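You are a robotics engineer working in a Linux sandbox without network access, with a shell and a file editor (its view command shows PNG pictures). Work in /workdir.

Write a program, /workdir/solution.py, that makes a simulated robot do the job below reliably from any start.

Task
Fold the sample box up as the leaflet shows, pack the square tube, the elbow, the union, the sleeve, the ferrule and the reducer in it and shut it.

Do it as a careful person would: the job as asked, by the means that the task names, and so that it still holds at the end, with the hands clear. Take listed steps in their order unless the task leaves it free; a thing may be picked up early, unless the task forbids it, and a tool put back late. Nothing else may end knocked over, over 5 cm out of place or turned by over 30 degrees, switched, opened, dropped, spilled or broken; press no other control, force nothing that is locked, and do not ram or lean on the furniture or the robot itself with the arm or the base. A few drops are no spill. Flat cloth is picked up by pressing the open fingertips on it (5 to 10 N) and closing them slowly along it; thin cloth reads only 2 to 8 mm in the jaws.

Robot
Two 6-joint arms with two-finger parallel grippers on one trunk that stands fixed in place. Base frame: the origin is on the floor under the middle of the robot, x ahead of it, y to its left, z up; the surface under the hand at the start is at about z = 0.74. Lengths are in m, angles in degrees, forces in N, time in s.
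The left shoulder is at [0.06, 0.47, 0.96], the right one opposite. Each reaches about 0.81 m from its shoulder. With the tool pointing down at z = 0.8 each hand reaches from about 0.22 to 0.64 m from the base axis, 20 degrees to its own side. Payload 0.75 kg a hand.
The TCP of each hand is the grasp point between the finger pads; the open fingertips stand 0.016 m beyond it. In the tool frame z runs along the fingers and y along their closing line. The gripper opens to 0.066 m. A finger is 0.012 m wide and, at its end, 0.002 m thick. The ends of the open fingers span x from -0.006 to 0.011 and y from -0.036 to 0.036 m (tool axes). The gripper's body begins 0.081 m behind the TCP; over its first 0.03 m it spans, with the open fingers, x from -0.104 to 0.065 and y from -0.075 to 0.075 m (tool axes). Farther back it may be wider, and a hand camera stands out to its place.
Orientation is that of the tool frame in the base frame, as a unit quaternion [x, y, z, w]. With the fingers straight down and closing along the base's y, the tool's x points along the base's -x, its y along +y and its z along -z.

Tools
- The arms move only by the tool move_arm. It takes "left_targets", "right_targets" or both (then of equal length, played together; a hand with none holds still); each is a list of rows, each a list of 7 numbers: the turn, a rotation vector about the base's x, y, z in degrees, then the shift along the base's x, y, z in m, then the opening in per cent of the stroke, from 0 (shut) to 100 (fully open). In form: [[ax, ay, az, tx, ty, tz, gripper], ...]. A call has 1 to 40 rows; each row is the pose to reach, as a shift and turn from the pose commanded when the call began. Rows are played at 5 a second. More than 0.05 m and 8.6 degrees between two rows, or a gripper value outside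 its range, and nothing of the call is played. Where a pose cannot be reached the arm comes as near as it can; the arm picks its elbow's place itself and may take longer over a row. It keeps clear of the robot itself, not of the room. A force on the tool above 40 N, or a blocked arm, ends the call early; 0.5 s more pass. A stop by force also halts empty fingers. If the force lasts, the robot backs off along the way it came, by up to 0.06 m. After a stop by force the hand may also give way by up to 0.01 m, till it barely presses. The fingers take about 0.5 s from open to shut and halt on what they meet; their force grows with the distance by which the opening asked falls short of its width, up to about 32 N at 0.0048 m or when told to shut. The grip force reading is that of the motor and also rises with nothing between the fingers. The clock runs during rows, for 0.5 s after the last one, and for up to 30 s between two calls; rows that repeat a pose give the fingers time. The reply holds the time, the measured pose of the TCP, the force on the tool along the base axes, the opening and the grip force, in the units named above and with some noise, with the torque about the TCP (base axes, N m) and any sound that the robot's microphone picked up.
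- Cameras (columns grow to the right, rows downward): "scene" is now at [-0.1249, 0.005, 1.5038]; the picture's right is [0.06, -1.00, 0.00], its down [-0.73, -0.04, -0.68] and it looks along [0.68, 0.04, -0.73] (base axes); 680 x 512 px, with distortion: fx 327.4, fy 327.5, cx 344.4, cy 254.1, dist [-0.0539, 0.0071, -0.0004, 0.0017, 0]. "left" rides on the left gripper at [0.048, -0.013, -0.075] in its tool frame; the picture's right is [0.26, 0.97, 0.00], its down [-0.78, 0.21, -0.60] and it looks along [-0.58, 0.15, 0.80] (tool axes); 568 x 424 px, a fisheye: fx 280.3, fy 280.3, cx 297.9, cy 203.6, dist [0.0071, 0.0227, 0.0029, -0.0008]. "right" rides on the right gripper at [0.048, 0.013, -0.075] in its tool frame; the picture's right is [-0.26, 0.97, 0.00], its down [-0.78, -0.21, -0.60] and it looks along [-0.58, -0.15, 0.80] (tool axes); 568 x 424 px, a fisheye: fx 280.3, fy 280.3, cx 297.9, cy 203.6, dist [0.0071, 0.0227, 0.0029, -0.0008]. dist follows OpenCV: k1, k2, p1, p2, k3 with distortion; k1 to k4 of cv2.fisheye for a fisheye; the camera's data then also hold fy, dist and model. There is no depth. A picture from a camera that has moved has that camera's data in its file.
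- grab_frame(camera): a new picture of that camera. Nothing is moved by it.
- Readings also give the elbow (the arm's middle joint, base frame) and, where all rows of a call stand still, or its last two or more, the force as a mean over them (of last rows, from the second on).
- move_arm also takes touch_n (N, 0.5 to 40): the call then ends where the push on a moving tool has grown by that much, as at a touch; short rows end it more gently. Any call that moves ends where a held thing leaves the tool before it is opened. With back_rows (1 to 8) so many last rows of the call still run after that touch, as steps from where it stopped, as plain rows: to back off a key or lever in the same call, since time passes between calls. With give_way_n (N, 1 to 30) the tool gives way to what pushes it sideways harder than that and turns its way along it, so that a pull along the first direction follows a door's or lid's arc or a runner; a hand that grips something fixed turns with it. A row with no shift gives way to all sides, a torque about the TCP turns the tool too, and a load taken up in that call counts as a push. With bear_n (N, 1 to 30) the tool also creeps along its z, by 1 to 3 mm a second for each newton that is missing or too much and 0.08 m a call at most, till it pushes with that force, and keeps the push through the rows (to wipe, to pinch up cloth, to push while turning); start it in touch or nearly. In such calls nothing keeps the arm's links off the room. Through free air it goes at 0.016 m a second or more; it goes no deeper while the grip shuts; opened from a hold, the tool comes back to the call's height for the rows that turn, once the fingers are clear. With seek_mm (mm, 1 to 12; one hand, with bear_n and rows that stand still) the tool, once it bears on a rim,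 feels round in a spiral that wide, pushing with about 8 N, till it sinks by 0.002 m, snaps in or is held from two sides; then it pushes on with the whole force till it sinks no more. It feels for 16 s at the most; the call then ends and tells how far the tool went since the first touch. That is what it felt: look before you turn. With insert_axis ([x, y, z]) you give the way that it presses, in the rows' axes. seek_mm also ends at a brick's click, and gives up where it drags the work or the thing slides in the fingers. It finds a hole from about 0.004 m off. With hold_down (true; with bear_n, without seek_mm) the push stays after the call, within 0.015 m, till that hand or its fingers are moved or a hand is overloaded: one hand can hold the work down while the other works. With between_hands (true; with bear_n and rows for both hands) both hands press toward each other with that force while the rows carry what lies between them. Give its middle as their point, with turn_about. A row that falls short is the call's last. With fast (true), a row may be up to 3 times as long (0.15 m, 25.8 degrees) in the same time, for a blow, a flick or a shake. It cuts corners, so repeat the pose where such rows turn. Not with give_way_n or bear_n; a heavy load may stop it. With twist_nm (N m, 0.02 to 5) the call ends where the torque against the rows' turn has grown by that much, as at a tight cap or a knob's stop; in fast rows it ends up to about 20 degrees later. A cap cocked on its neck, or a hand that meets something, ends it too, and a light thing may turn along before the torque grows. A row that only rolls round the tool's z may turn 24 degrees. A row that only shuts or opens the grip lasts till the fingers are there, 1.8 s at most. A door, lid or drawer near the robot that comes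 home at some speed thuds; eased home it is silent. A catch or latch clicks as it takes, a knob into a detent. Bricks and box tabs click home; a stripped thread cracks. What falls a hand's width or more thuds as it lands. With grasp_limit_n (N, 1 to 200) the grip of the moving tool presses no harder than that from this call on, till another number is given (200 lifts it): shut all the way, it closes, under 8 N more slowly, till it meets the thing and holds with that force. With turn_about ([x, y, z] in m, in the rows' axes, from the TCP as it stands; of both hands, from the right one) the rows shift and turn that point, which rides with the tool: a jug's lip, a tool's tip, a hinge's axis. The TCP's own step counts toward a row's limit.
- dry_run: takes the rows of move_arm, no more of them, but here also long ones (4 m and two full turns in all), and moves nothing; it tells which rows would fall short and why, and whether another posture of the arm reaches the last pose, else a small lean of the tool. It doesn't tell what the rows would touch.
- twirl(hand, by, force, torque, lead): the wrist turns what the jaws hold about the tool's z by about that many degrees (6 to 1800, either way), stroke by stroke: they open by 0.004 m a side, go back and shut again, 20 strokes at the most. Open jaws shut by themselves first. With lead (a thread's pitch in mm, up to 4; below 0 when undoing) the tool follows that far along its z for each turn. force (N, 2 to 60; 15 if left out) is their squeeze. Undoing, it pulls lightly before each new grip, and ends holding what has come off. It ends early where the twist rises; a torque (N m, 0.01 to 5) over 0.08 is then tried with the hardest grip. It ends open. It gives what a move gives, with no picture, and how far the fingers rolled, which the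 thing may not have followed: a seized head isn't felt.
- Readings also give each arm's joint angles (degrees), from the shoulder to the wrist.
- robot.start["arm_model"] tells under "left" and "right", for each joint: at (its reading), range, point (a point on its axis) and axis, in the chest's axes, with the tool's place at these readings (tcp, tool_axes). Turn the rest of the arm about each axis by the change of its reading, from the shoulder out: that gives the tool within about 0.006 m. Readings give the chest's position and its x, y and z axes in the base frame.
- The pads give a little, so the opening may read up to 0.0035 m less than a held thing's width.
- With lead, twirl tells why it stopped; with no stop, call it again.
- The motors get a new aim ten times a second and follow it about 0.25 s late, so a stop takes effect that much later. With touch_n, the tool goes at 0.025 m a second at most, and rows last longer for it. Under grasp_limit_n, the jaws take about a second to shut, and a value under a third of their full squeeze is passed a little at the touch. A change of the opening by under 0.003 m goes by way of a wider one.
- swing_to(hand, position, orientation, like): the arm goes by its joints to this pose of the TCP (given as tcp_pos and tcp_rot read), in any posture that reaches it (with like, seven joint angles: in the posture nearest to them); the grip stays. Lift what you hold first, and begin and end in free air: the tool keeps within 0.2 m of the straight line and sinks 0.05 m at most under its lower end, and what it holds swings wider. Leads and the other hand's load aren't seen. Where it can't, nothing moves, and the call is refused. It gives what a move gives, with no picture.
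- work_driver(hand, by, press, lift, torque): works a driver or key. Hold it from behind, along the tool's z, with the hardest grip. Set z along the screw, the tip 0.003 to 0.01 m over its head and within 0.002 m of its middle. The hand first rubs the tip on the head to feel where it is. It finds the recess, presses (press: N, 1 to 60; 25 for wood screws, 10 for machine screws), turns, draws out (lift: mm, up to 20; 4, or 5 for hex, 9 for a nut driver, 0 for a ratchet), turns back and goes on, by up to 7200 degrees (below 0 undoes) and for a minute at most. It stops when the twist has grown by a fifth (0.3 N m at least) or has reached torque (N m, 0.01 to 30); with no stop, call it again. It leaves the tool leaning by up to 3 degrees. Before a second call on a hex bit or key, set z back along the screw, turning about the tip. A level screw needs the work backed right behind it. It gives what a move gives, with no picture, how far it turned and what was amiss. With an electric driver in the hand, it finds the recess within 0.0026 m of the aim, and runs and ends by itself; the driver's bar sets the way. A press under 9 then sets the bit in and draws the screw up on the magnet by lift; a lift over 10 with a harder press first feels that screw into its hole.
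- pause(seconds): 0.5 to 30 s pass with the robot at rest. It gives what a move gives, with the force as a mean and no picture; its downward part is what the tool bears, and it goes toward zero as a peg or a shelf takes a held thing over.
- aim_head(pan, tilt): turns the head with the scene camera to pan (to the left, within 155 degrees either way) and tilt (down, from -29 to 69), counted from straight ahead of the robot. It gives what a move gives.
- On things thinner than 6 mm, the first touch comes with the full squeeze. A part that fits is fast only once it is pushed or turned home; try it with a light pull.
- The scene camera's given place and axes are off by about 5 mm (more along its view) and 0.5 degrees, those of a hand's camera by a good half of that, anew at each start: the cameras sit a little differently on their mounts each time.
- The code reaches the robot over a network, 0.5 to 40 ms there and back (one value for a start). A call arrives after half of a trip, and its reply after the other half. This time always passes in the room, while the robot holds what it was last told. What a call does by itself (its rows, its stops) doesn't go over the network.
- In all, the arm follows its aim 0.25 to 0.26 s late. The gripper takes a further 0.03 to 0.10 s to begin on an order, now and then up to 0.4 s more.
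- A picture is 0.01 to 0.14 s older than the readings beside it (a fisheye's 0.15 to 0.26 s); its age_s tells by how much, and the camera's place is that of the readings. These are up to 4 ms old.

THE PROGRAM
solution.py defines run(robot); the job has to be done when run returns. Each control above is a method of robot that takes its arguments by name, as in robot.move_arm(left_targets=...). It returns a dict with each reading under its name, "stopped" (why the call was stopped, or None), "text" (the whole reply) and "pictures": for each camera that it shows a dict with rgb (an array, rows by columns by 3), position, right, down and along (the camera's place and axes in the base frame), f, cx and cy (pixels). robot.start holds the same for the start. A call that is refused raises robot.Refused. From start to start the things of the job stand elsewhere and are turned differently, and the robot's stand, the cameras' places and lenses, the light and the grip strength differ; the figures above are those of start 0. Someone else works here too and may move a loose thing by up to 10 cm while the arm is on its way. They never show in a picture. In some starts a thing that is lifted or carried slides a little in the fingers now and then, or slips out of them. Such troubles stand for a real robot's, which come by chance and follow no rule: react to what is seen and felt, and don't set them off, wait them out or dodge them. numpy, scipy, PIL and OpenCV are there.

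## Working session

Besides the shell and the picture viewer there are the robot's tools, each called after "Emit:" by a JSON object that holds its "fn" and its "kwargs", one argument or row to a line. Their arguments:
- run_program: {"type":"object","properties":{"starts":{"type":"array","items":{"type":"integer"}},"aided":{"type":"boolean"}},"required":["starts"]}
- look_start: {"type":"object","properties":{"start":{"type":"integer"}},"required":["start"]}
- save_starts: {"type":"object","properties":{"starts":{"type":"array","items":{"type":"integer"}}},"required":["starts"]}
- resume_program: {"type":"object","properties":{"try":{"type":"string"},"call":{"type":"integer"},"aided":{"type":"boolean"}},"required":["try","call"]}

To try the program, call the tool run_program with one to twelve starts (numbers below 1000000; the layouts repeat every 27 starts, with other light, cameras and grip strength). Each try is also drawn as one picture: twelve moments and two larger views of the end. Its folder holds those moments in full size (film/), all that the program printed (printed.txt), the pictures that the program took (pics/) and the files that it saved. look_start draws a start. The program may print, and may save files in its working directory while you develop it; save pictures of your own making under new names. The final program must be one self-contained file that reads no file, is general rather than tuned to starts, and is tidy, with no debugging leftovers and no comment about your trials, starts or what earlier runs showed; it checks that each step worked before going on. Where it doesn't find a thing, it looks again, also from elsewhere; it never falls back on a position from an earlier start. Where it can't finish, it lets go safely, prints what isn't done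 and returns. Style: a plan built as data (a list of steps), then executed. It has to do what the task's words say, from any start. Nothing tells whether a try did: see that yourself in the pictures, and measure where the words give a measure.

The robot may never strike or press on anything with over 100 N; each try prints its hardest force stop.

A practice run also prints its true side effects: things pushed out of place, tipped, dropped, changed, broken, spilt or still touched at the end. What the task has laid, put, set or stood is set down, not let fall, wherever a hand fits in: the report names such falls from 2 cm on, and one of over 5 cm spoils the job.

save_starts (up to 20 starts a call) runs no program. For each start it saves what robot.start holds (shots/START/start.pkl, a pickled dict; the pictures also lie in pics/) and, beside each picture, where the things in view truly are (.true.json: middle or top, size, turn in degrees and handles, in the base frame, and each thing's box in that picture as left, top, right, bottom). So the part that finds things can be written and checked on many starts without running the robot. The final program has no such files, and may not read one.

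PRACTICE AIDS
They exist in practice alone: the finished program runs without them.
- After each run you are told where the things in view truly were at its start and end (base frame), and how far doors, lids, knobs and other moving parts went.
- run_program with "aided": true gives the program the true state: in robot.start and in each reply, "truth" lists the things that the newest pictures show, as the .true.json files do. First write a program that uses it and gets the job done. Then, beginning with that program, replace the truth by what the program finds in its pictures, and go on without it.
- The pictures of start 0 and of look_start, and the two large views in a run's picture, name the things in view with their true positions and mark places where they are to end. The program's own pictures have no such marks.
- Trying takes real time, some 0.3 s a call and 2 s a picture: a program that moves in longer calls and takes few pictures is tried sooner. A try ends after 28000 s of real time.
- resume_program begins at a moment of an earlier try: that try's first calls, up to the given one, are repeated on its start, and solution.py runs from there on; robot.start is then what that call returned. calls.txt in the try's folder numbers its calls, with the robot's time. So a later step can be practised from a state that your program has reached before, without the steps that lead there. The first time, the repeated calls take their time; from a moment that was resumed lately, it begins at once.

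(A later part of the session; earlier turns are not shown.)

View /tmp/a.png

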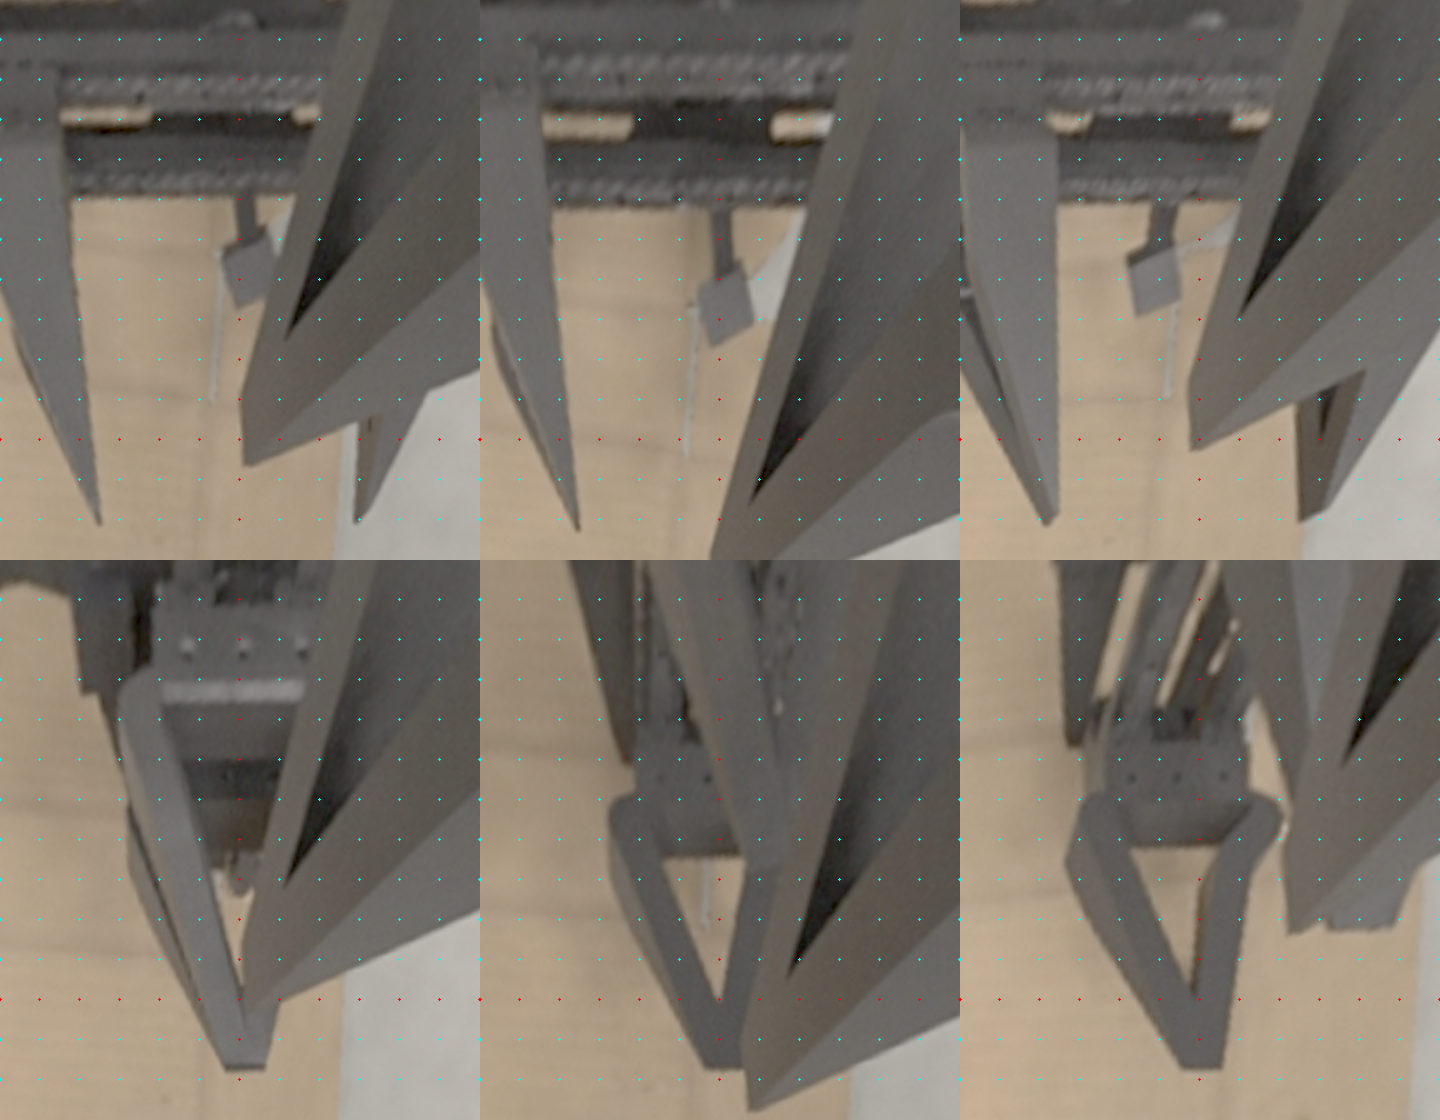

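```bash
mkdir -p /workdir/src; cd /workdir; cat > src/a_geom.py <<'E'
import cv2
import numpy as np
from scipy.ndimage import gaussian_filter, map_coordinates
from scipy.optimize import least_squares
from scipy.spatial.transform import Rotation

TABLE = 0.74
CARD = 0.0016
X, Y, Z = np.eye(3)


class Trouble(Exception):
    """A step that could not be done."""


# ---------------------------------------------------------------- geometry

def unit(v):
    v = np.asarray(v, float)
    return v / (np.linalg.norm(v, axis=-1, keepdims=True) + 1e-12)


def rot(vector):
    """Rotation matrix of a rotation vector in radians."""
    return cv2.Rodrigues(np.asarray(vector, float))[0]


def rotvec(matrix):
    return Rotation.from_matrix(matrix).as_rotvec()


def frame(place=(0, 0, 0), axes=None):
    pose = np.eye(4)
    pose[:3, 3] = place
    if axes is not None:
        pose[:3, :3] = axes
    return pose


def turn(axis, degrees, pivot=(0, 0, 0)):
    """The rigid motion that turns about an axis through a pivot."""
    axes = rot(unit(axis) * np.radians(degrees))
    return frame(pivot - axes @ np.asarray(pivot, float), axes)


def inverse(pose):
    return frame(-pose[:3, :3].T @ pose[:3, 3], pose[:3, :3].T)


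def apply(pose, points):
    return np.asarray(points, float) @ pose[:3, :3].T + pose[:3, 3]


def twist(values):
    """A small motion given as rotation vector and shift."""
    return frame(values[3:6], rot(values[:3]))


def blend(first, second, share):
    step = rotvec(second[:3, :3] @ first[:3, :3].T)
    return frame(first[:3, 3] + share * (second[:3, 3] - first[:3, 3]), rot(step * share) @ first[:3, :3])


def apart(first, second):
    """Distance and angle (degrees) between two poses."""
    return (np.linalg.norm(first[:3, 3] - second[:3, 3]),
            np.degrees(np.linalg.norm(rotvec(second[:3, :3] @ first[:3, :3].T))))


def wrap(degrees):
    return (degrees + 180) % 360 - 180


def heading(degrees):
    return np.array([np.cos(np.radians(degrees)), np.sin(np.radians(degrees)), 0.0])


def bearing(vector):
    return np.degrees(np.arctan2(vector[1], vector[0]))


def tool_axes(along, closing):
    """Tool axes with the fingers along one direction and their closing line nearest to another."""
    z = unit(along)
    y = unit(closing - z * np.dot(closing, z))
    return np.column_stack([np.cross(y, z), y, z])


# ---------------------------------------------------------------- pictures

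class Picture:
    """One picture with its lens, its pose in the room and two maps: log brightness and log red/blue."""

    def __init__(self, data):
        self.rgb = np.asarray(data["rgb"])[..., :3]
        axes = Rotation.from_matrix(np.column_stack([data["right"], data["down"], data["along"]])).as_matrix()
        self.pose = frame(data["position"], axes)
        self.focal = np.array([data["f"], data.get("fy", data["f"])], float)
        self.centre = np.array([data["cx"], data["cy"]], float)
        self.dist = np.array(data.get("dist", np.zeros(5)), float)
        self.fisheye = data.get("model") == "fisheye"
        values = self.rgb.astype(np.float32) + 4
        self.warmth = gaussian_filter(np.log(values[..., 0] / values[..., 2]), 0.8)
        self.light = gaussian_filter(np.log(values.mean(2)), 0.7)
        self.hidden = np.zeros(self.light.shape, np.float32)

    def lens(self, local):
        """Pixels of points given in the camera's frame."""
        k = self.dist
        if self.fisheye:
            radius = np.hypot(local[..., 0], local[..., 1]) + 1e-12
            angle = np.minimum(np.arctan2(radius, local[..., 2]), 1.7)
            a2 = angle * angle
            scale = angle * (1 + a2 * (k[0] + a2 * (k[1] + a2 * (k[2] + a2 * k[3])))) / radius
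            return local[..., :2] * scale[..., None] * self.focal + self.centre
        depth = np.maximum(local[..., 2], 1e-3)
        x, y = local[..., 0] / depth, local[..., 1] / depth
        r2 = np.minimum(x * x + y * y, 3.0)
        gain = 1 + r2 * (k[0] + r2 * (k[1] + r2 * k[4]))
        bent = np.stack([x * gain + 2 * k[2] * x * y + k[3] * (r2 + 2 * x * x),
                         y * gain + k[2] * (r2 + 2 * y * y) + 2 * k[3] * x * y], -1)
        return bent * self.focal + self.centre

    def project(self, points):
        return self.lens(apply(inverse(self.pose), points))

    def rays(self, pixels):
        pixels = np.asarray(pixels, float).reshape(-1, 1, 2)
        matrix = np.array([[self.focal[0], 0, self.centre[0]], [0, self.focal[1], self.centre[1]], [0, 0, 1]])
        undo = cv2.fisheye.undistortPoints if self.fisheye else cv2.undistortPoints
        flat = undo(pixels, matrix, self.dist).reshape(-1, 2)
        return unit(np.column_stack([flat, np.ones(len(flat))])) @ self.pose[:3, :3].T

    def on_plane(self, pixels, height):
        rays = self.rays(pixels)
        return self.pose[:3, 3] + rays * ((height - self.pose[2, 3]) / rays[:, 2])[:, None]

    def sample(self, image, pixels, outside=0.0):
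        return map_coordinates(image, [pixels[..., 1], pixels[..., 0]], order=1, cval=outside)
E
cat > src/b_arm.py <<'E'


# ---------------------------------------------------------------- arms

JOINTS = [0, 1, 3, 4, 5, 6]
STROKE = 0.066
TIP = 0.016
STIFFNESS = np.array([130.0, 130.0, 110.0, 20.0, 37.0, 10.0])


class Arm:
    """Kinematics of one arm, its calibration and the play that friction leaves in its joints."""

    def __init__(self, start, side):
        model = start["arm_model"][side]
        self.side = side
        self.sign = 1 if side == "left" else -1
        self.zero = np.radians(np.array(model["at"])[JOINTS])
        self.limits = np.radians(np.array(model["range"])[JOINTS])
        self.pivots = np.array(model["point"])[JOINTS] + start["chest position"]
        self.axes = unit(np.array(model["axis"])[JOINTS])
        self.home = frame(np.add(model["tcp"], start["chest position"]),
                          Rotation.from_matrix(np.array(model["tool_axes"]).T).as_matrix())
        self.shoulder = self.pivots[1]
        self.offsets = np.zeros(6)
        self.tool = np.eye(4)
        self.play = np.radians([0.2, 1.1, 0.6, 0.2, 0.4, 0.2])
        self.sag = np.zeros(6)
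        self.way = np.zeros(6)
        self.opening = STROKE
        self.push = np.zeros(3)
        self.read(start)
        self.order = self.reading.copy()
        self.goal = self.pose
        self.goal_q = self.q.copy()
        self.camera = inverse(self.reading) @ Picture(start["pictures"][side]).pose

    def chain(self, q):
        """The flange pose at these joint angles, with each joint's axis and a point on it."""
        axes, place = np.eye(3), np.zeros(3)
        lines, points = [], []
        for axis, pivot, angle in zip(self.axes, self.pivots, q - self.zero):
            lines.append(axes @ axis)
            points.append(axes @ pivot + place)
            step = rot(axis * angle)
            place = place + axes @ (pivot - step @ pivot)
            axes = axes @ step
        return frame(place, axes) @ self.home, np.array(lines), np.array(points)

    def jacobian(self, q):
        pose, lines, points = self.chain(q)
        return pose, np.vstack([np.cross(lines, pose[:3, 3] - points).T, lines.T])

    def invert(self, target, q, rounds=40, damping=2e-6):
        """Joint angles near q that bring the flange to the target, and the error that is left."""
        for _ in range(rounds):
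            pose, jacobian = self.jacobian(q)
            error = np.r_[target[:3, 3] - pose[:3, 3], 0.2 * rotvec(target[:3, :3] @ pose[:3, :3].T)]
            if np.linalg.norm(error) < 3e-5:
                break
            jacobian[3:] *= 0.2
            step = jacobian.T @ np.linalg.solve(jacobian @ jacobian.T + damping * np.eye(6), error)
            q = np.clip(q + step * min(1.0, 0.3 / np.abs(step).max()), *self.limits.T)
        return q, np.linalg.norm(error)

    def true_pose(self, q):
        return self.chain(q + self.offsets)[0] @ self.tool

    def solve(self, pose, q):
        """Joint readings at which the fingers truly stand at this pose."""
        q, error = self.invert(pose @ inverse(self.tool), q + self.offsets)
        return q - self.offsets, error

    def read(self, reply):
        self.reading = frame(reply[self.side + "_tcp_pos"], Rotation.from_quat(reply[self.side + "_tcp_rot"]).as_matrix())
        rough = np.radians(np.array(reply[self.side + "_joint angles"])[JOINTS])
        self.q = self.invert(self.reading, rough, 2, 2e-3)[0]
        self.gap = reply[self.side + "_finger_gap"]
        self.force = np.array(reply[self.side + "_ft_force"])

    @property
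    def pose(self):
        return self.true_pose(self.q)

    def orders(self, path, pushes):
        """Poses to command so that the joints, lagging by their play, follow a path of joint angles."""
        poses, last = [], self.q
        for q, push in zip(path, pushes):
            moved = np.abs(q - last) > np.radians(0.06)
            self.way = np.where(moved, np.sign(q - last), self.way)
            last = np.where(moved, q, last)
            load = self.jacobian(q)[1][:3].T @ push / STIFFNESS
            poses.append(self.chain(q + self.way * self.play - self.sag + load)[0])
        return poses
E
cat > src/c_box.py <<'E'


# ---------------------------------------------------------------- the box

def mirrored(half):
    return half + [(-x, y) for x, y in reversed(half)]


def blank_panels():
    """Each panel of the flat blank: its parent, a point on its crease, the way it extends from there, its outline.

    The blank's frame has its origin in the middle of the floor, y toward the lid and z up.
    """
    panels = {
        "floor": (None, (0, 0), Y, mirrored([(0.101, -0.0746), (0.101, 0.0746)])),
        "front": ("floor", (0, -0.0746), -Y, mirrored([(0.1015, -0.1288), (0.1015, -0.0746)])),
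        "top": ("front", (0, -0.1288), -Y, mirrored([(0.099, -0.1333), (0.099, -0.1288)])),
        "inner": ("top", (0, -0.1333), -Y, mirrored([(0.096, -0.185), (0.099, -0.1333)])),
        "back": ("floor", (0, 0.0746), Y, mirrored([(0.101, 0.0746), (0.101, 0.1285)])),
        "lid": ("back", (0, 0.1285), Y, mirrored([(0.0975, 0.1285), (0.0975, 0.2705)])),
        "flap": ("lid", (0, 0.2705), Y, mirrored([(0.093, 0.2705), (0.0805, 0.317)])),
    }
    side = [(0.101, -0.0722), (0.1553, -0.0722), (0.1553, 0.0722), (0.101, 0.0722)]
    front_ear = [(0.1033, -0.1305), (0.1445, -0.1305), (0.1535, -0.111), (0.1535, -0.0722), (0.1033, -0.0722)]
    back_ear = [(0.1033, 0.0722), (0.1535, 0.0722), (0.1535, 0.112), (0.1435, 0.1315), (0.1033, 0.1315)]
    wing = [(0.0975, 0.1345), (0.105, 0.1362), (0.113, 0.141), (0.129, 0.1585), (0.144, 0.186), (0.144, 0.2495),
            (0.0975, 0.266)]
    for sign, mark in ((1, "+"), (-1, "-")):
        for name, parent, pivot, way, outline in (
                ("side", "floor", (0.101, 0), X, side),
                ("front ear", "side" + mark, (0.128, -0.0722), -Y, front_ear),
                ("back ear", "side" + mark, (0.128, 0.0722), Y, back_ear),
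                ("wing", "lid", (0.0975, 0.2), X, wing)):
            panels[name + mark] = (parent, (sign * pivot[0], pivot[1]), way * [sign, 1, 1],
                                   [(sign * x, y) for x, y in outline[::sign]])
    return {name: (parent, np.array([*pivot, 0.0]), way, np.array([(x, y, 0.0) for x, y in outline]))
            for name, (parent, pivot, way, outline) in panels.items()}


PANELS = blank_panels()
NAMES = list(PANELS)


def carried_by(name):
    """The panel and all that hang on it."""
    return [name] + [further for other in NAMES if PANELS[other][0] == name for further in carried_by(other)]


def edge_samples(step=0.005):
    """Points along the cut edges and creases: panel, place, outward normal and the panel beyond a crease (or -1)."""
    rows = []
    for index, (name, (parent, pivot, way, outline)) in enumerate(PANELS.items()):
        for first, second in zip(outline, np.roll(outline, -1, 0)):
            length = np.linalg.norm(second - first)
            normal = np.cross(unit(second - first), Z)
            count = int(length / step) if length > 0.007 else 0
            for share in (np.arange(count) + 0.5) / max(count, 1):
                place = first + share * (second - first)
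                if any(PANELS[child][0] == name and abs((place - PANELS[child][1]) @ PANELS[child][2]) < 1e-4
                       for child in NAMES):
                    continue
                crease = parent is not None and abs((place - pivot) @ way) < 1e-4
                rows.append((index, place, normal, NAMES.index(parent) if crease else -1))
    return [np.array(column) for column in zip(*rows)]


EDGES = edge_samples()


class Box:
    """Where the floor of the box lies and how far each crease is folded (degrees)."""

    def __init__(self, pose, angles=None):
        self.pose = pose
        self.angles = dict.fromkeys(NAMES[1:], 0.0) | (angles or {})

    def changed(self, angles):
        return Box(self.pose, self.angles | angles)

    def frames(self):
        """For each panel, the motion that takes its flat outline to where it is."""
        frames = {"floor": self.pose}
        for name, (parent, pivot, way, _) in PANELS.items():
            if parent:
                frames[name] = frames[parent] @ turn(np.cross(way, Z), self.angles[name], pivot)
        return frames

    def corners(self):
        return {name: apply(pose, PANELS[name][3]) for name, pose in self.frames().items()}

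    def cast(self, origin, rays):
        """For each ray, the first panel that it meets (-1 for none) and how far away."""
        nearest, which = np.full(len(rays), np.inf), np.full(len(rays), -1)
        for index, (name, pose) in enumerate(self.frames().items()):
            start, ways = apply(inverse(pose), origin), rays @ pose[:3, :3]
            reach = -start[2] / np.where(np.abs(ways[:, 2]) < 1e-9, 1e-9, ways[:, 2])
            outline = PANELS[name][3][:, :2]
            sides = np.roll(outline, -1, 0) - outline
            inward = np.column_stack([-sides[:, 1], sides[:, 0]])
            spots = start[:2] + ways[:, :2] * reach[:, None]
            hit = (spots @ inward.T >= (outline * inward).sum(1)).all(1) & (reach > 0) & (reach < nearest)
            nearest[hit], which[hit] = reach[hit], index
        return which, nearest


def match_edges(picture, box, span):
    """Looks up to span pixels across each visible edge of the box for that edge in the picture.

    Gives, for the edges in view: panel, place on the flat blank, direction of search, pixel found and weight.
    """
    panel, flat, normal, beyond = EDGES
    frames = np.array(list(box.frames().values()))[panel]
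    axes, eye = frames[:, :3, :3], picture.pose[:3, 3]
    places = np.einsum("nij,nj->ni", axes, flat) + frames[:, :3, 3]
    outward = np.einsum("nij,nj->ni", axes, normal)
    sight = unit(eye - places)
    facing = (axes[:, :, 2] * sight).sum(1)
    lift = np.sign(facing) * np.where((beyond < 0) & ((outward * sight).sum(1) > 0), -0.5, 0.5) * CARD
    flat = flat + np.outer(lift, Z)
    places = places + axes[:, :, 2] * lift[:, None]
    pixels = picture.project(places)
    tangent = picture.project(places + 1e-4 * np.cross(axes[:, :, 2], outward)) - pixels
    across = unit(np.column_stack([tangent[:, 1], -tangent[:, 0]]))
    across *= np.sign(((picture.project(places + 1e-4 * outward) - pixels) * across).sum(1))[:, None]
    distance = np.linalg.norm(eye - places, axis=1)
    seen = (box.cast(eye, -sight)[1] > distance - 0.006) & (picture.sample(picture.hidden, pixels, 1) < 0.5)
    panel, flat, beyond, pixels, across, distance = (a[seen] for a in (panel, flat, beyond, pixels, across, distance))
    if not seen.any():
        return panel, flat, across, pixels, distance
    margin = np.maximum(2.5, 0.004 * picture.focal[0] / distance)[:, None]
    inside = box.cast(eye, picture.rays(pixels - across * margin))[0]
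    outside = box.cast(eye, picture.rays(pixels + across * margin))[0]
    normals = np.array([pose[:3, 2] for pose in box.frames().values()])
    rim = (inside >= 0) & (outside < 0)
    level = (inside >= 0) & (outside >= 0) & ((normals[inside] * normals[outside]).sum(1) > 0.97)
    line = level & (beyond >= 0)
    fold = (inside >= 0) & (outside >= 0) & ~level

    steps = np.arange(-span - 4, span + 4.01, 0.5)
    grid = pixels[:, None] + across[:, None] * steps[:, None]
    warmth, light = picture.sample(picture.warmth, grid), picture.sample(picture.light, grid)
    blocked = picture.sample(picture.hidden, grid, 1) > 0.1
    score = np.zeros((len(pixels), len(steps) - 16))
    score[rim] = (warmth[:, 5:-11] - warmth[:, 11:-5])[rim] / 0.25
    if span <= 8:
        score[line] = ((light[:, :-16] + light[:, 16:]) / 2 - light[:, 8:-8])[line] / 0.05
    score[fold] = np.abs(light[:, 6:-10] - light[:, 10:-6])[fold] / 0.08
    score[blocked[:, :-16] | blocked[:, 16:] | blocked[:, 8:-8]] = 0
    rows = np.arange(len(pixels))
    best = np.clip((score * (1 - 0.5 * (steps[8:-8] / span) ** 2)).argmax(1), 1, score.shape[1] - 2)
    before, peak, after = score[rows, best - 1], score[rows, best], score[rows, best + 1]
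    shift = steps[8:-8][best] + 0.25 * np.clip((before - after) / np.minimum(before - 2 * peak + after, -1e-9), -1, 1)
    weight = (peak > 0.55) * np.where(rim, 1.0, 0.35)
    keep = (rim | fold | (line & (span <= 8))) & ~blocked[:, len(steps) // 2]
    return panel[keep], flat[keep], across[keep], (pixels + across * shift[:, None])[keep], weight[keep]


def edge_equations(picture, box, match, creases):
    """Misfit of matched edges in pixels, and its slopes by a twist of the box (about its middle) and by its creases."""
    panel, flat, across, found, _ = match
    frames = box.frames()
    poses = np.array(list(frames.values()))[panel]
    places = np.einsum("nij,nj->ni", poses[:, :3, :3], flat) + poses[:, :3, 3]
    pixels = picture.project(places)
    slope = np.column_stack([((picture.project(places + 1e-5 * axis) - pixels) * across).sum(1) / 1e-5 for axis in (X, Y, Z)])
    columns = [np.cross(places - box.pose[:3, 3], slope), slope]
    for name in creases:
        _, pivot, way, _ = PANELS[name]
        motion = np.cross(frames[name][:3, :3] @ np.cross(way, Z), places - apply(frames[name], pivot))
        columns.append(((motion * slope).sum(1) * np.isin(panel, [NAMES.index(n) for n in carried_by(name)]))[:, None])
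    return ((found - pixels) * across).sum(1), np.hstack(columns)


def shifted(pose, step):
    """The pose after a twist about its own origin, in the room's axes."""
    return frame(pose[:3, 3] + step[3:6], rot(step[:3]) @ pose[:3, :3])


def fit_view(picture, box, spans):
    """Fits all six freedoms of the box to one picture. Gives the pose, its information matrix and the share that fits."""
    box = Box(box.pose, box.angles)
    information, share = np.zeros((6, 6)), 0.0
    for span in spans:
        match = match_edges(picture, box, span)
        if len(match[0]) < 40:
            return box.pose, information, 0.0
        for _ in range(4):
            misfit, slopes = edge_equations(picture, box, match, [])
            weight = match[4] / (1 + (misfit / (0.2 * span + 0.1)) ** 2)
            information = slopes.T @ (slopes * weight[:, None])
            steady = np.diag([300] * 3 + [3e4] * 3) * span / 10
            box.pose = shifted(box.pose, np.linalg.solve(information + steady, slopes.T @ (weight * misfit)))
        rim = match[4] != 0.35
        share = ((np.abs(misfit) < 1.5) & (match[4] > 0)).mean()
    return box.pose, information, share


def find_blank(picture):
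    """The flat blank's pose, by laying its outline over a top view of the table at every turn."""
    cell, low = 0.005, np.array([-0.2, -0.85])
    xs, ys = np.meshgrid(np.arange(260) * cell + low[0], np.arange(340) * cell + low[1], indexing="ij")
    pixels = picture.project(np.stack([xs, ys, np.full_like(xs, TABLE)], -1))
    warmth, light = picture.sample(picture.warmth, pixels), picture.sample(picture.light, pixels)
    bench = (xs > 0.2) & (xs < 0.75) & (np.abs(ys) < 0.55)
    lit = light > np.percentile(light[bench], 80) - 0.75
    brown = np.clip((warmth - np.percentile(warmth[bench & lit], 30) - 0.27) / 0.15, -1, 1) * lit
    best = (-np.inf, None)
    for yaw in range(0, 360, 3):
        shape = np.zeros((151, 151), np.uint8)
        for _, _, _, outline in PANELS.values():
            cv2.fillConvexPoly(shape, np.round((apply(turn(Z, yaw), outline)[:, 1::-1] / cell + 75) * 8).astype(np.int32), 1, shift=3)
        template = 2.0 * shape - cv2.dilate(shape, np.ones((9, 9), np.uint8))
        _, score, _, (column, row) = cv2.minMaxLoc(cv2.matchTemplate(brown.astype(np.float32), template.astype(np.float32), cv2.TM_CCORR))
        if score / np.abs(template).sum() > best[0]:
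            place = low + (np.array([row, column]) + 75) * cell
            best = (score / np.abs(template).sum(), frame([*place, TABLE + CARD / 2]) @ turn(Z, yaw))
    return best[1] if best[0] > 0.5 else None
E
cat > tools/lib.py <<'E'
import glob,pickle,json,os,sys
from PIL import Image,ImageDraw
for f in sorted(glob.glob('/workdir/src/[a-y]_*.py')): exec(compile(open(f).read(),f,'exec'))
np.set_printoptions(precision=4,suppress=True,linewidth=200)
def loadpic(png):
    d=json.load(open(png[:-4]+'.json')); d['rgb']=np.array(Image.open(png).convert('RGB')); return Picture(d)
def truth(s):
    seen={}
    for c in ['scene','left','right']:
        for t in json.load(open(f'/workdir/shots/{s}/pics/000_{c}.true.json'))['things']: seen.setdefault(t['name'],t)
    return seen
E
python3 - <<'E'
exec(open('/workdir/tools/lib.py').read())
import time
for s in range(27):
    p=loadpic(f'/workdir/shots/{s}/pics/000_scene.png'); t=truth(s)['sample box']; t0=time.time()
    T=find_blank(p)
    if T is None: print(s,'none'); continue
    p.hidden=cv2.dilate((p.light<np.percentile(p.light,90)-1.0).astype(np.float32),np.ones((3,3)))
    T2,I,sh=fit_view(p,Box(T),(6,4,3,2,2))
    print(s,((T[:3,3]-t['centre'])*1000).round(),round(wrap(bearing(T[:3,0])-t['yaw'])),((T2[:3,3]-t['centre'])*1000).round(),round(wrap(bearing(T2[:3,0])-t['yaw']),1),round(sh,2),end=' | ')
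print(time.time()-t0)
E
```

```text
0 [-2. -8. -0.] 0 [  7.  -6. -10.] -0.7 0.93 | 1 [-10.  -7.  -0.] 1 [  4.  -8. -16.] 0.2 0.97 | 2 [14. -1. -0.] 1 [-3. -2. 19.] -0.3 0.98 | 3 [-8. -3. -0.] 1 [-2. -3. -9.] -0.4 1.0 | 4 [-3.  8. -0.] 0 [-7.  7.  3.] -0.5 0.98 | 5 [ 7.  0. -0.] -1 [ 6. -1.  1.] 0.3 0.95 | 6 [ 2.  5. -0.] 0 [-5.  2.  5.] 0.1 1.0 | 7 [-7. -5. -0.] 0 [-4. -3. -8.] -0.4 0.98 | 8 [11.  4. -0.] -1 [5. 3. 4.] -0.3 1.0 | 9 [ 5.  3. -0.] -1 [ 4.  5. -1.] -0.4 0.98 | 10 [ 4.  5. -0.] -1 [-3.  4.  8.] -0.2 0.9 | 11 [ 6.  1. -0.] 2 [ 8. -1. -2.] 0.2 0.97 | 12 [16.  3. -0.] 0 [7. 2. 5.] 0.2 0.99 | 13 [-1.  1. -0.] 1 [-0.  1. -0.] 0.0 0.99 | 14 [-6.  5. -0.] -2 [-5.  4. -4.] -0.1 0.96 | 15 [-9.  7. -0.] 0 [-11.   5.   3.] 0.7 0.98 | 16 [-0. -3. -0.] 1 [ 0. -1. -1.] 0.2 0.99 | 17 [11.  1. -0.] -1 [6. 1. 4.] -0.3 0.97 | 18 [17.  0. -0.] 2 [10.  2.  6.] 0.4 1.0 | 19 [-6. -9. -0.] 0 [  3.  -5. -14.] 0.5 0.96 | 20 [-3. -5. -0.] 0 [ 3. -4. -8.] 0.2 0.98 | 21 [-3. -3. -0.] -1 [-5. -3. -1.] -0.6 0.99 | 22 [ 1. -2. -0.] 1 [ 1. -2.  2.] 0.3 0.98 | 23 [-2.  0. -0.] 1 [ 2.  4. -4.] -0.3 0.89 | 24 [-5. -8. -0.] -1 [-3. -7. -0.] -0.5 0.94 | 25 [-10.   4.  -0.] 1 [-7.  3. -1.] 0.7 1.0 | 26 [21. -1. -0.] -2 [ 9.  2. 10.] -0.7 0.99 | 0.7105224132537842
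```

```bash
cd /workdir; python3 - <<'E'
exec(open('/workdir/tools/lib.py').read())
ims=[]
for h in ('left','right'):
    P=[np.array(Image.open(f)).astype(float) for f in sorted(glob.glob(f'runs/005_start7/pics/*_{h}.png'))]
    m=np.median(P,0); m=(255*(m/255)**.55).astype(np.uint8)
    im=Image.fromarray(m).resize((568*3,424*3),Image.BICUBIC).crop((0,300,1704,1100)); d=ImageDraw.Draw(im)
    for u in range(0,568,20):
        for v in range(100,424,20): d.point([(u*3+1+a,v*3+1-300+b) for a in(-1,0,1) for b in (-1,0,1)],fill=(255,0,0) if u%100==0 or v%100==0 else (0,255,255))
    ims.append(np.array(im))
Image.fromarray(np.vstack(ims)).save('/tmp/a.png')
E
```

```text
(no output)
```

View /tmp/a.png

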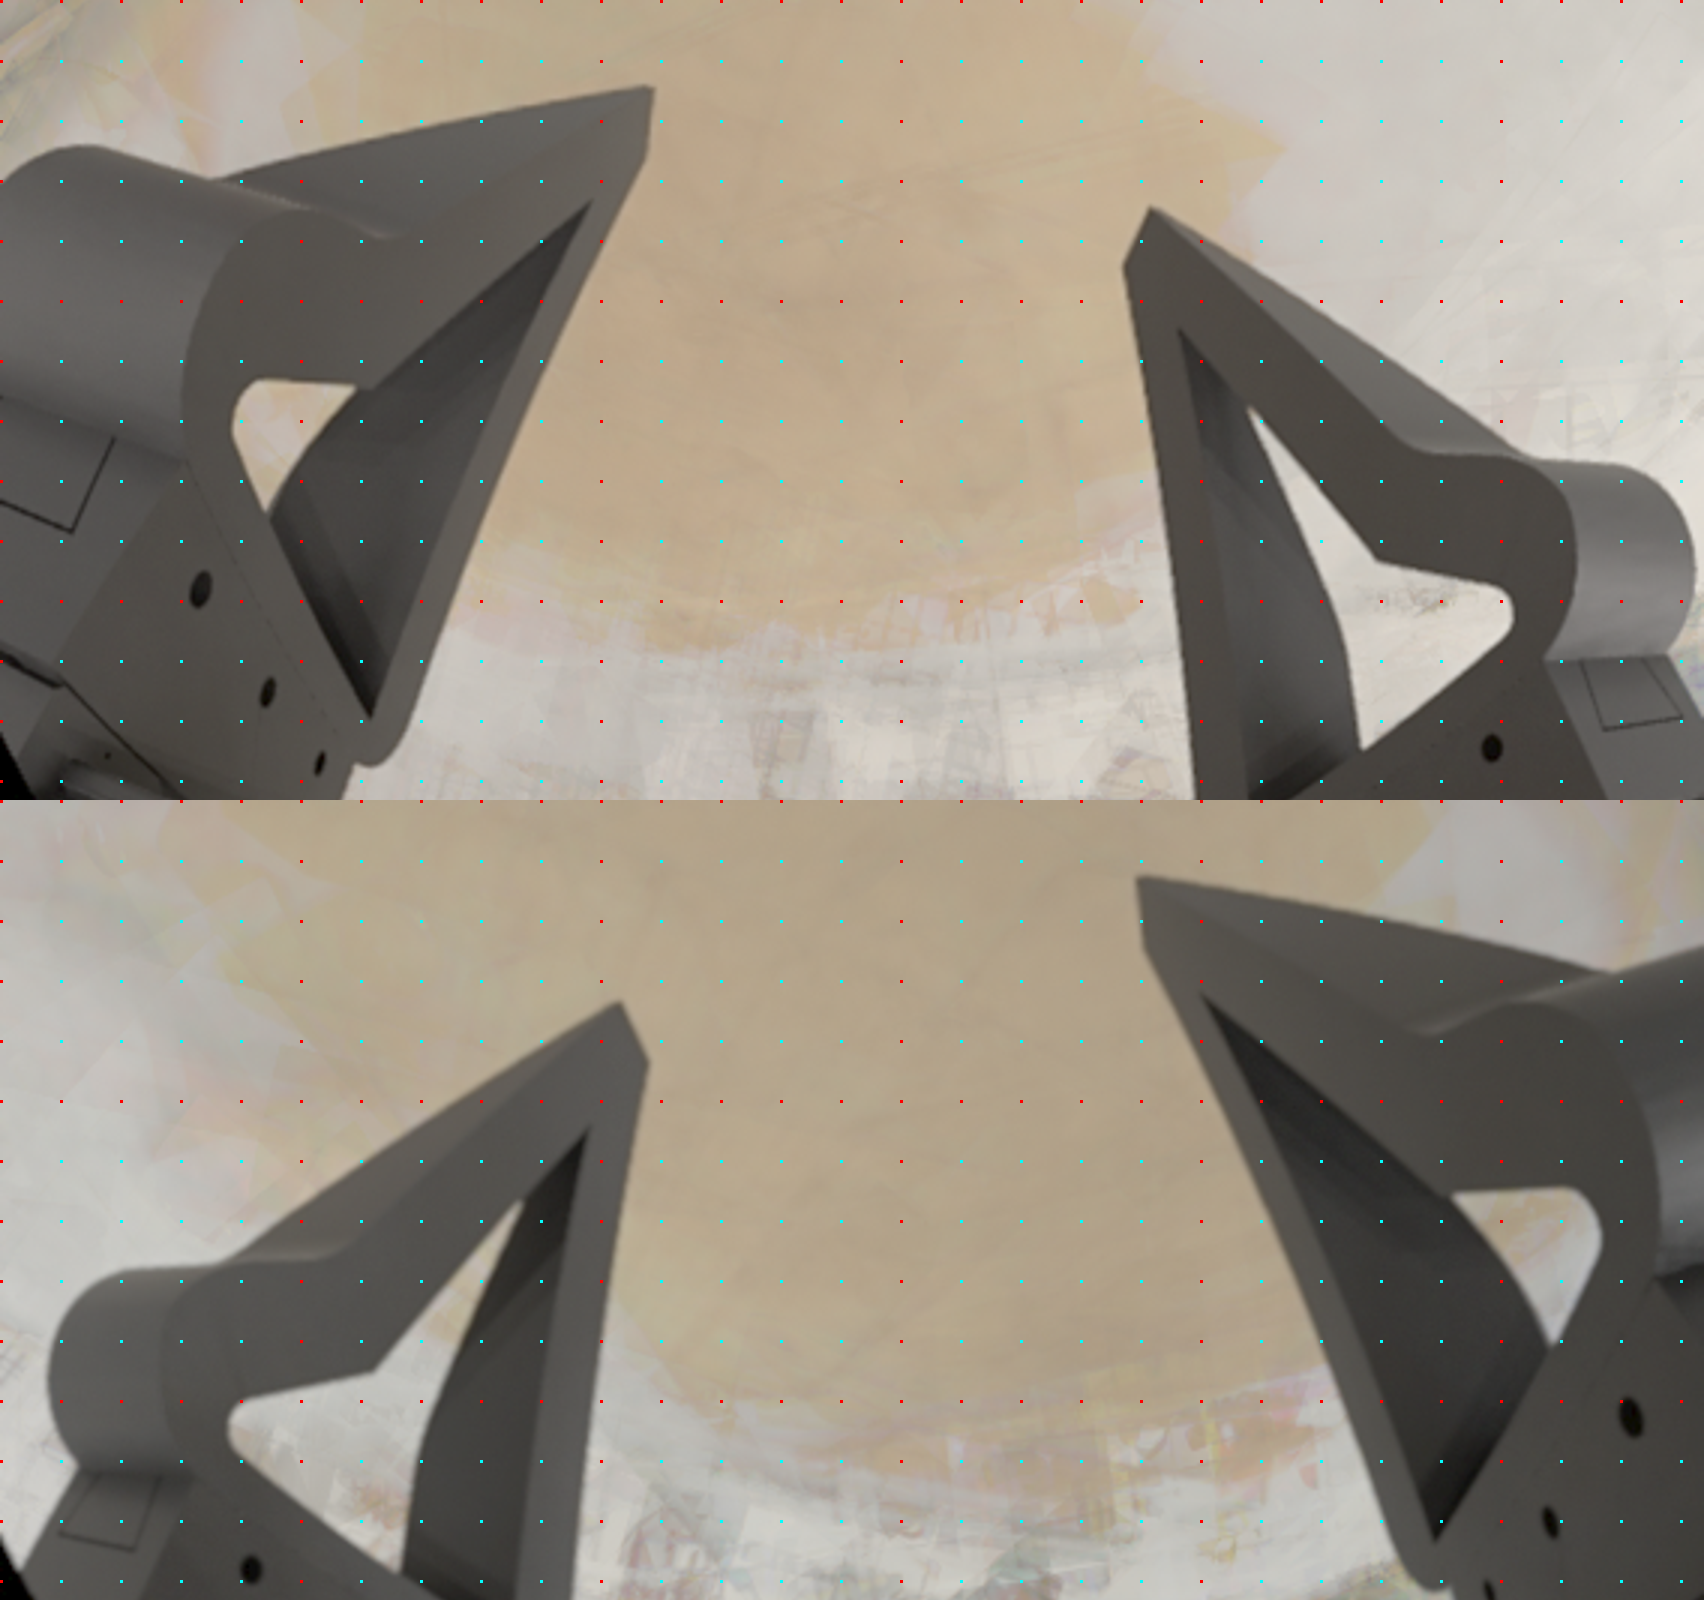

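```bash
cd /workdir; cat > /tmp/f.py <<'E'
exec(open('/workdir/tools/lib.py').read())
D=[]
for s in range(27):
    st=pickle.load(open(f'shots/{s}/start.pkl','rb'))
    for h in ('left','right'):
        a=Arm(st,h); p=Picture(st['pictures'][h]); p.pose=a.camera; D.append((h,p))
for h in ('left','right'):
    C=np.array([p.pose for k,p in D if k==h]); m=C.mean(0); m[:3,:3]=Rotation.from_matrix(m[:3,:3]).as_matrix()
    print(h,m[:3,3],C[:,:3,3].std(0),rotvec(m[:3,:3]))
    for k,p in D:
        if k==h: p.pose=m.copy()
L=D[0][1];Rr=D[1][1]
obs={0:[(218,129),(383.4,168.7),(206.7,166.3),(378.3,125)],1:[(215.3,152),(374,188.7),(216.3,187),(381,149)]}
def pts(v): return v.reshape(-1,3)
def r0(x):
    r=[]
    for k in (0,1):
        for (p,sg,o),uv in zip(((L,-1,0),(L,1,0),(Rr,-1,3),(Rr,1,3)),obs[k]):
            r+=list(p.project(np.array([x[2*k],sg*.033,x[2*k+1]])-x[4+o:7+o])-uv)
    return np.r_[r,x[4:]/.003]
o=least_squares(r0,np.r_[.006,.016,-.004,.016,np.zeros(6)],x_scale=.001); print(o.x,o.fun.round(1))
V=np.array([[.0065,.033,.016],[-.004,.033,.016],[-.028,.040,-.055],[.020,.053,-.025],[.0065,.034,.016]])
def model(V):
    P=[];T=[]
    for sg in (-1,1):
        for a,b,lo,hi,n in ((4,3,.06,.8,14),(0,1,.2,.8,6),(1,2,.04,.85,18)):
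            A=V[a]*[1,sg,1];B=V[b]*[1,sg,1]
            for t in np.linspace(lo,hi,n): P.append(A+t*(B-A)); T.append((B-A)*(1 if a!=4 else -1)*sg)
    return np.array(P),np.array(T)
def match(p,V,t,span):
    P,T=model(V); uv=p.project(P-t); tv=p.project(P-t+1e-3*T)-uv; n=unit(np.c_[-tv[:,1],tv[:,0]])
    s=np.arange(-span-2,span+2.01,.5); l=np.exp(p.sample(p.light,uv[:,None]+n[:,None]*s[:,None]))
    e=(l[:,6:-2]-l[:,2:-6]); e=e*(l[:,:-8]<85); i=np.clip(e.argmax(1),1,e.shape[1]-2); r=np.arange(len(i)); a,b,c=e[r,i-1],e[r,i],e[r,i+1]
    off=s[4:-4][i]+.25*np.clip((a-c)/np.minimum(a-2*b+c,-1e-9),-1,1)
    return uv+n*off[:,None],n,b>25
Ts=np.zeros((len(D),3))
for span in (25,18,12,8,5,3,3):
    M=[match(p,V,t,span) for (h,p),t in zip(D,Ts)]
    def res(V,t,p,m): return ((p.project(model(V)[0]-t)-m[0])*m[1]).sum(1)*m[2]
    for it in range(3):
        for i,(h,p) in enumerate(D):
            Ts[i]=least_squares(lambda t:np.r_[res(V,t,p,M[i]),t/.01],Ts[i],x_scale=.001,loss='cauchy',f_scale=span/5).x
        def mk(x):
            W=V.copy(); W[0,[0,2]]=x[0],x[2]; W[1,[0,2]]=x[1],x[3]; W[2,:2]=x[4:6]; W[3,:2]=x[6:8]; W[4]=W[0]+[0,x[8],0]; return W
        Ts-=Ts.mean(0)
        x=least_squares(lambda x:np.concatenate([res(mk(x),t,p,m) for (h,p),t,m in zip(D,Ts,M)]),np.r_[V[0,0],V[1,0],V[0,2],V[1,2],V[2,:2],V[3,:2],V[4,1]-V[0,1]],x_scale=.001,loss='cauchy',f_scale=span/5); V=mk(x.x)
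    print(span,x.x*1000,np.median(abs(x.fun[x.fun!=0])),np.mean([m[2].mean() for m in M]))
print(V,Ts.std(0)*1000); print(Ts[[14,15,48,49]]*1000)
E
python3 /tmp/f.py
```

```text
left [ 0.0482 -0.0127 -0.0748] [0.0004 0.0004 0.0002] [-0.5439 -0.4181  1.2644]
right [ 0.0482  0.0128 -0.0742] [0.0007 0.0006 0.0001] [-0.4481 -0.5825  1.7594]
[ 0.0068  0.0193 -0.003   0.0192  0.0014 -0.0012 -0.0012 -0.0014  0.0014  0.0012] [ 0.   0.   0.1  0.  -0.   0.2 -0.3 -0.2 -0.3  0.1  0.1 -0.3  0.2 -0.   0.2  0.   0.5 -0.4 -0.4 -0.5  0.5  0.4]
25 [  8.0187  -2.0972  17.334   15.5636 -27.1853  39.7389  17.0648  49.2414   1.5375] 0.3475909997705556 0.9753898635477583
18 [  8.0596  -1.8453  16.8128  16.9901 -27.0184  39.699   16.6422  52.2986   2.083 ] 0.21844322349934253 0.9749025341130605
12 [  7.9945  -1.8934  16.8377  16.8744 -27.1239  39.7924  16.5254  52.8163   2.3036] 0.21465474155463293 0.9729532163742689
8 [  7.98    -1.8974  16.8393  16.8817 -27.1646  39.8269  16.5157  52.8522   2.3352] 0.21306207272179656 0.969541910331384
5 [  7.9633  -1.8973  16.8348  16.8882 -27.2041  39.8512  16.5143  52.8666   2.3843] 0.21406671265551133 0.9675925925925926
3 [  7.9559  -1.8954  16.8282  16.9006 -27.2406  39.872   16.5125  52.8858   2.41  ] 0.21019403789630936 0.966374269005848
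3 [  7.9534  -1.8948  16.8297  16.9052 -27.2515  39.8771  16.5108  52.8907   2.4166] 0.20907434325404647 0.9656432748538012
[[ 0.008   0.033   0.0168]
 [-0.0019  0.033   0.0169]
 [-0.0273  0.0399 -0.055 ]
 [ 0.0165  0.0529 -0.025 ]
 [ 0.008   0.0354  0.0168]] [2.4329 1.8809 2.7477]
[[ 2.9917 -1.1884 -4.3459]
 [ 0.1185  1.6413 -1.4079]
 [-1.3022 -1.2876  3.7225]
 [ 1.8019  3.707  -6.3126]]
```

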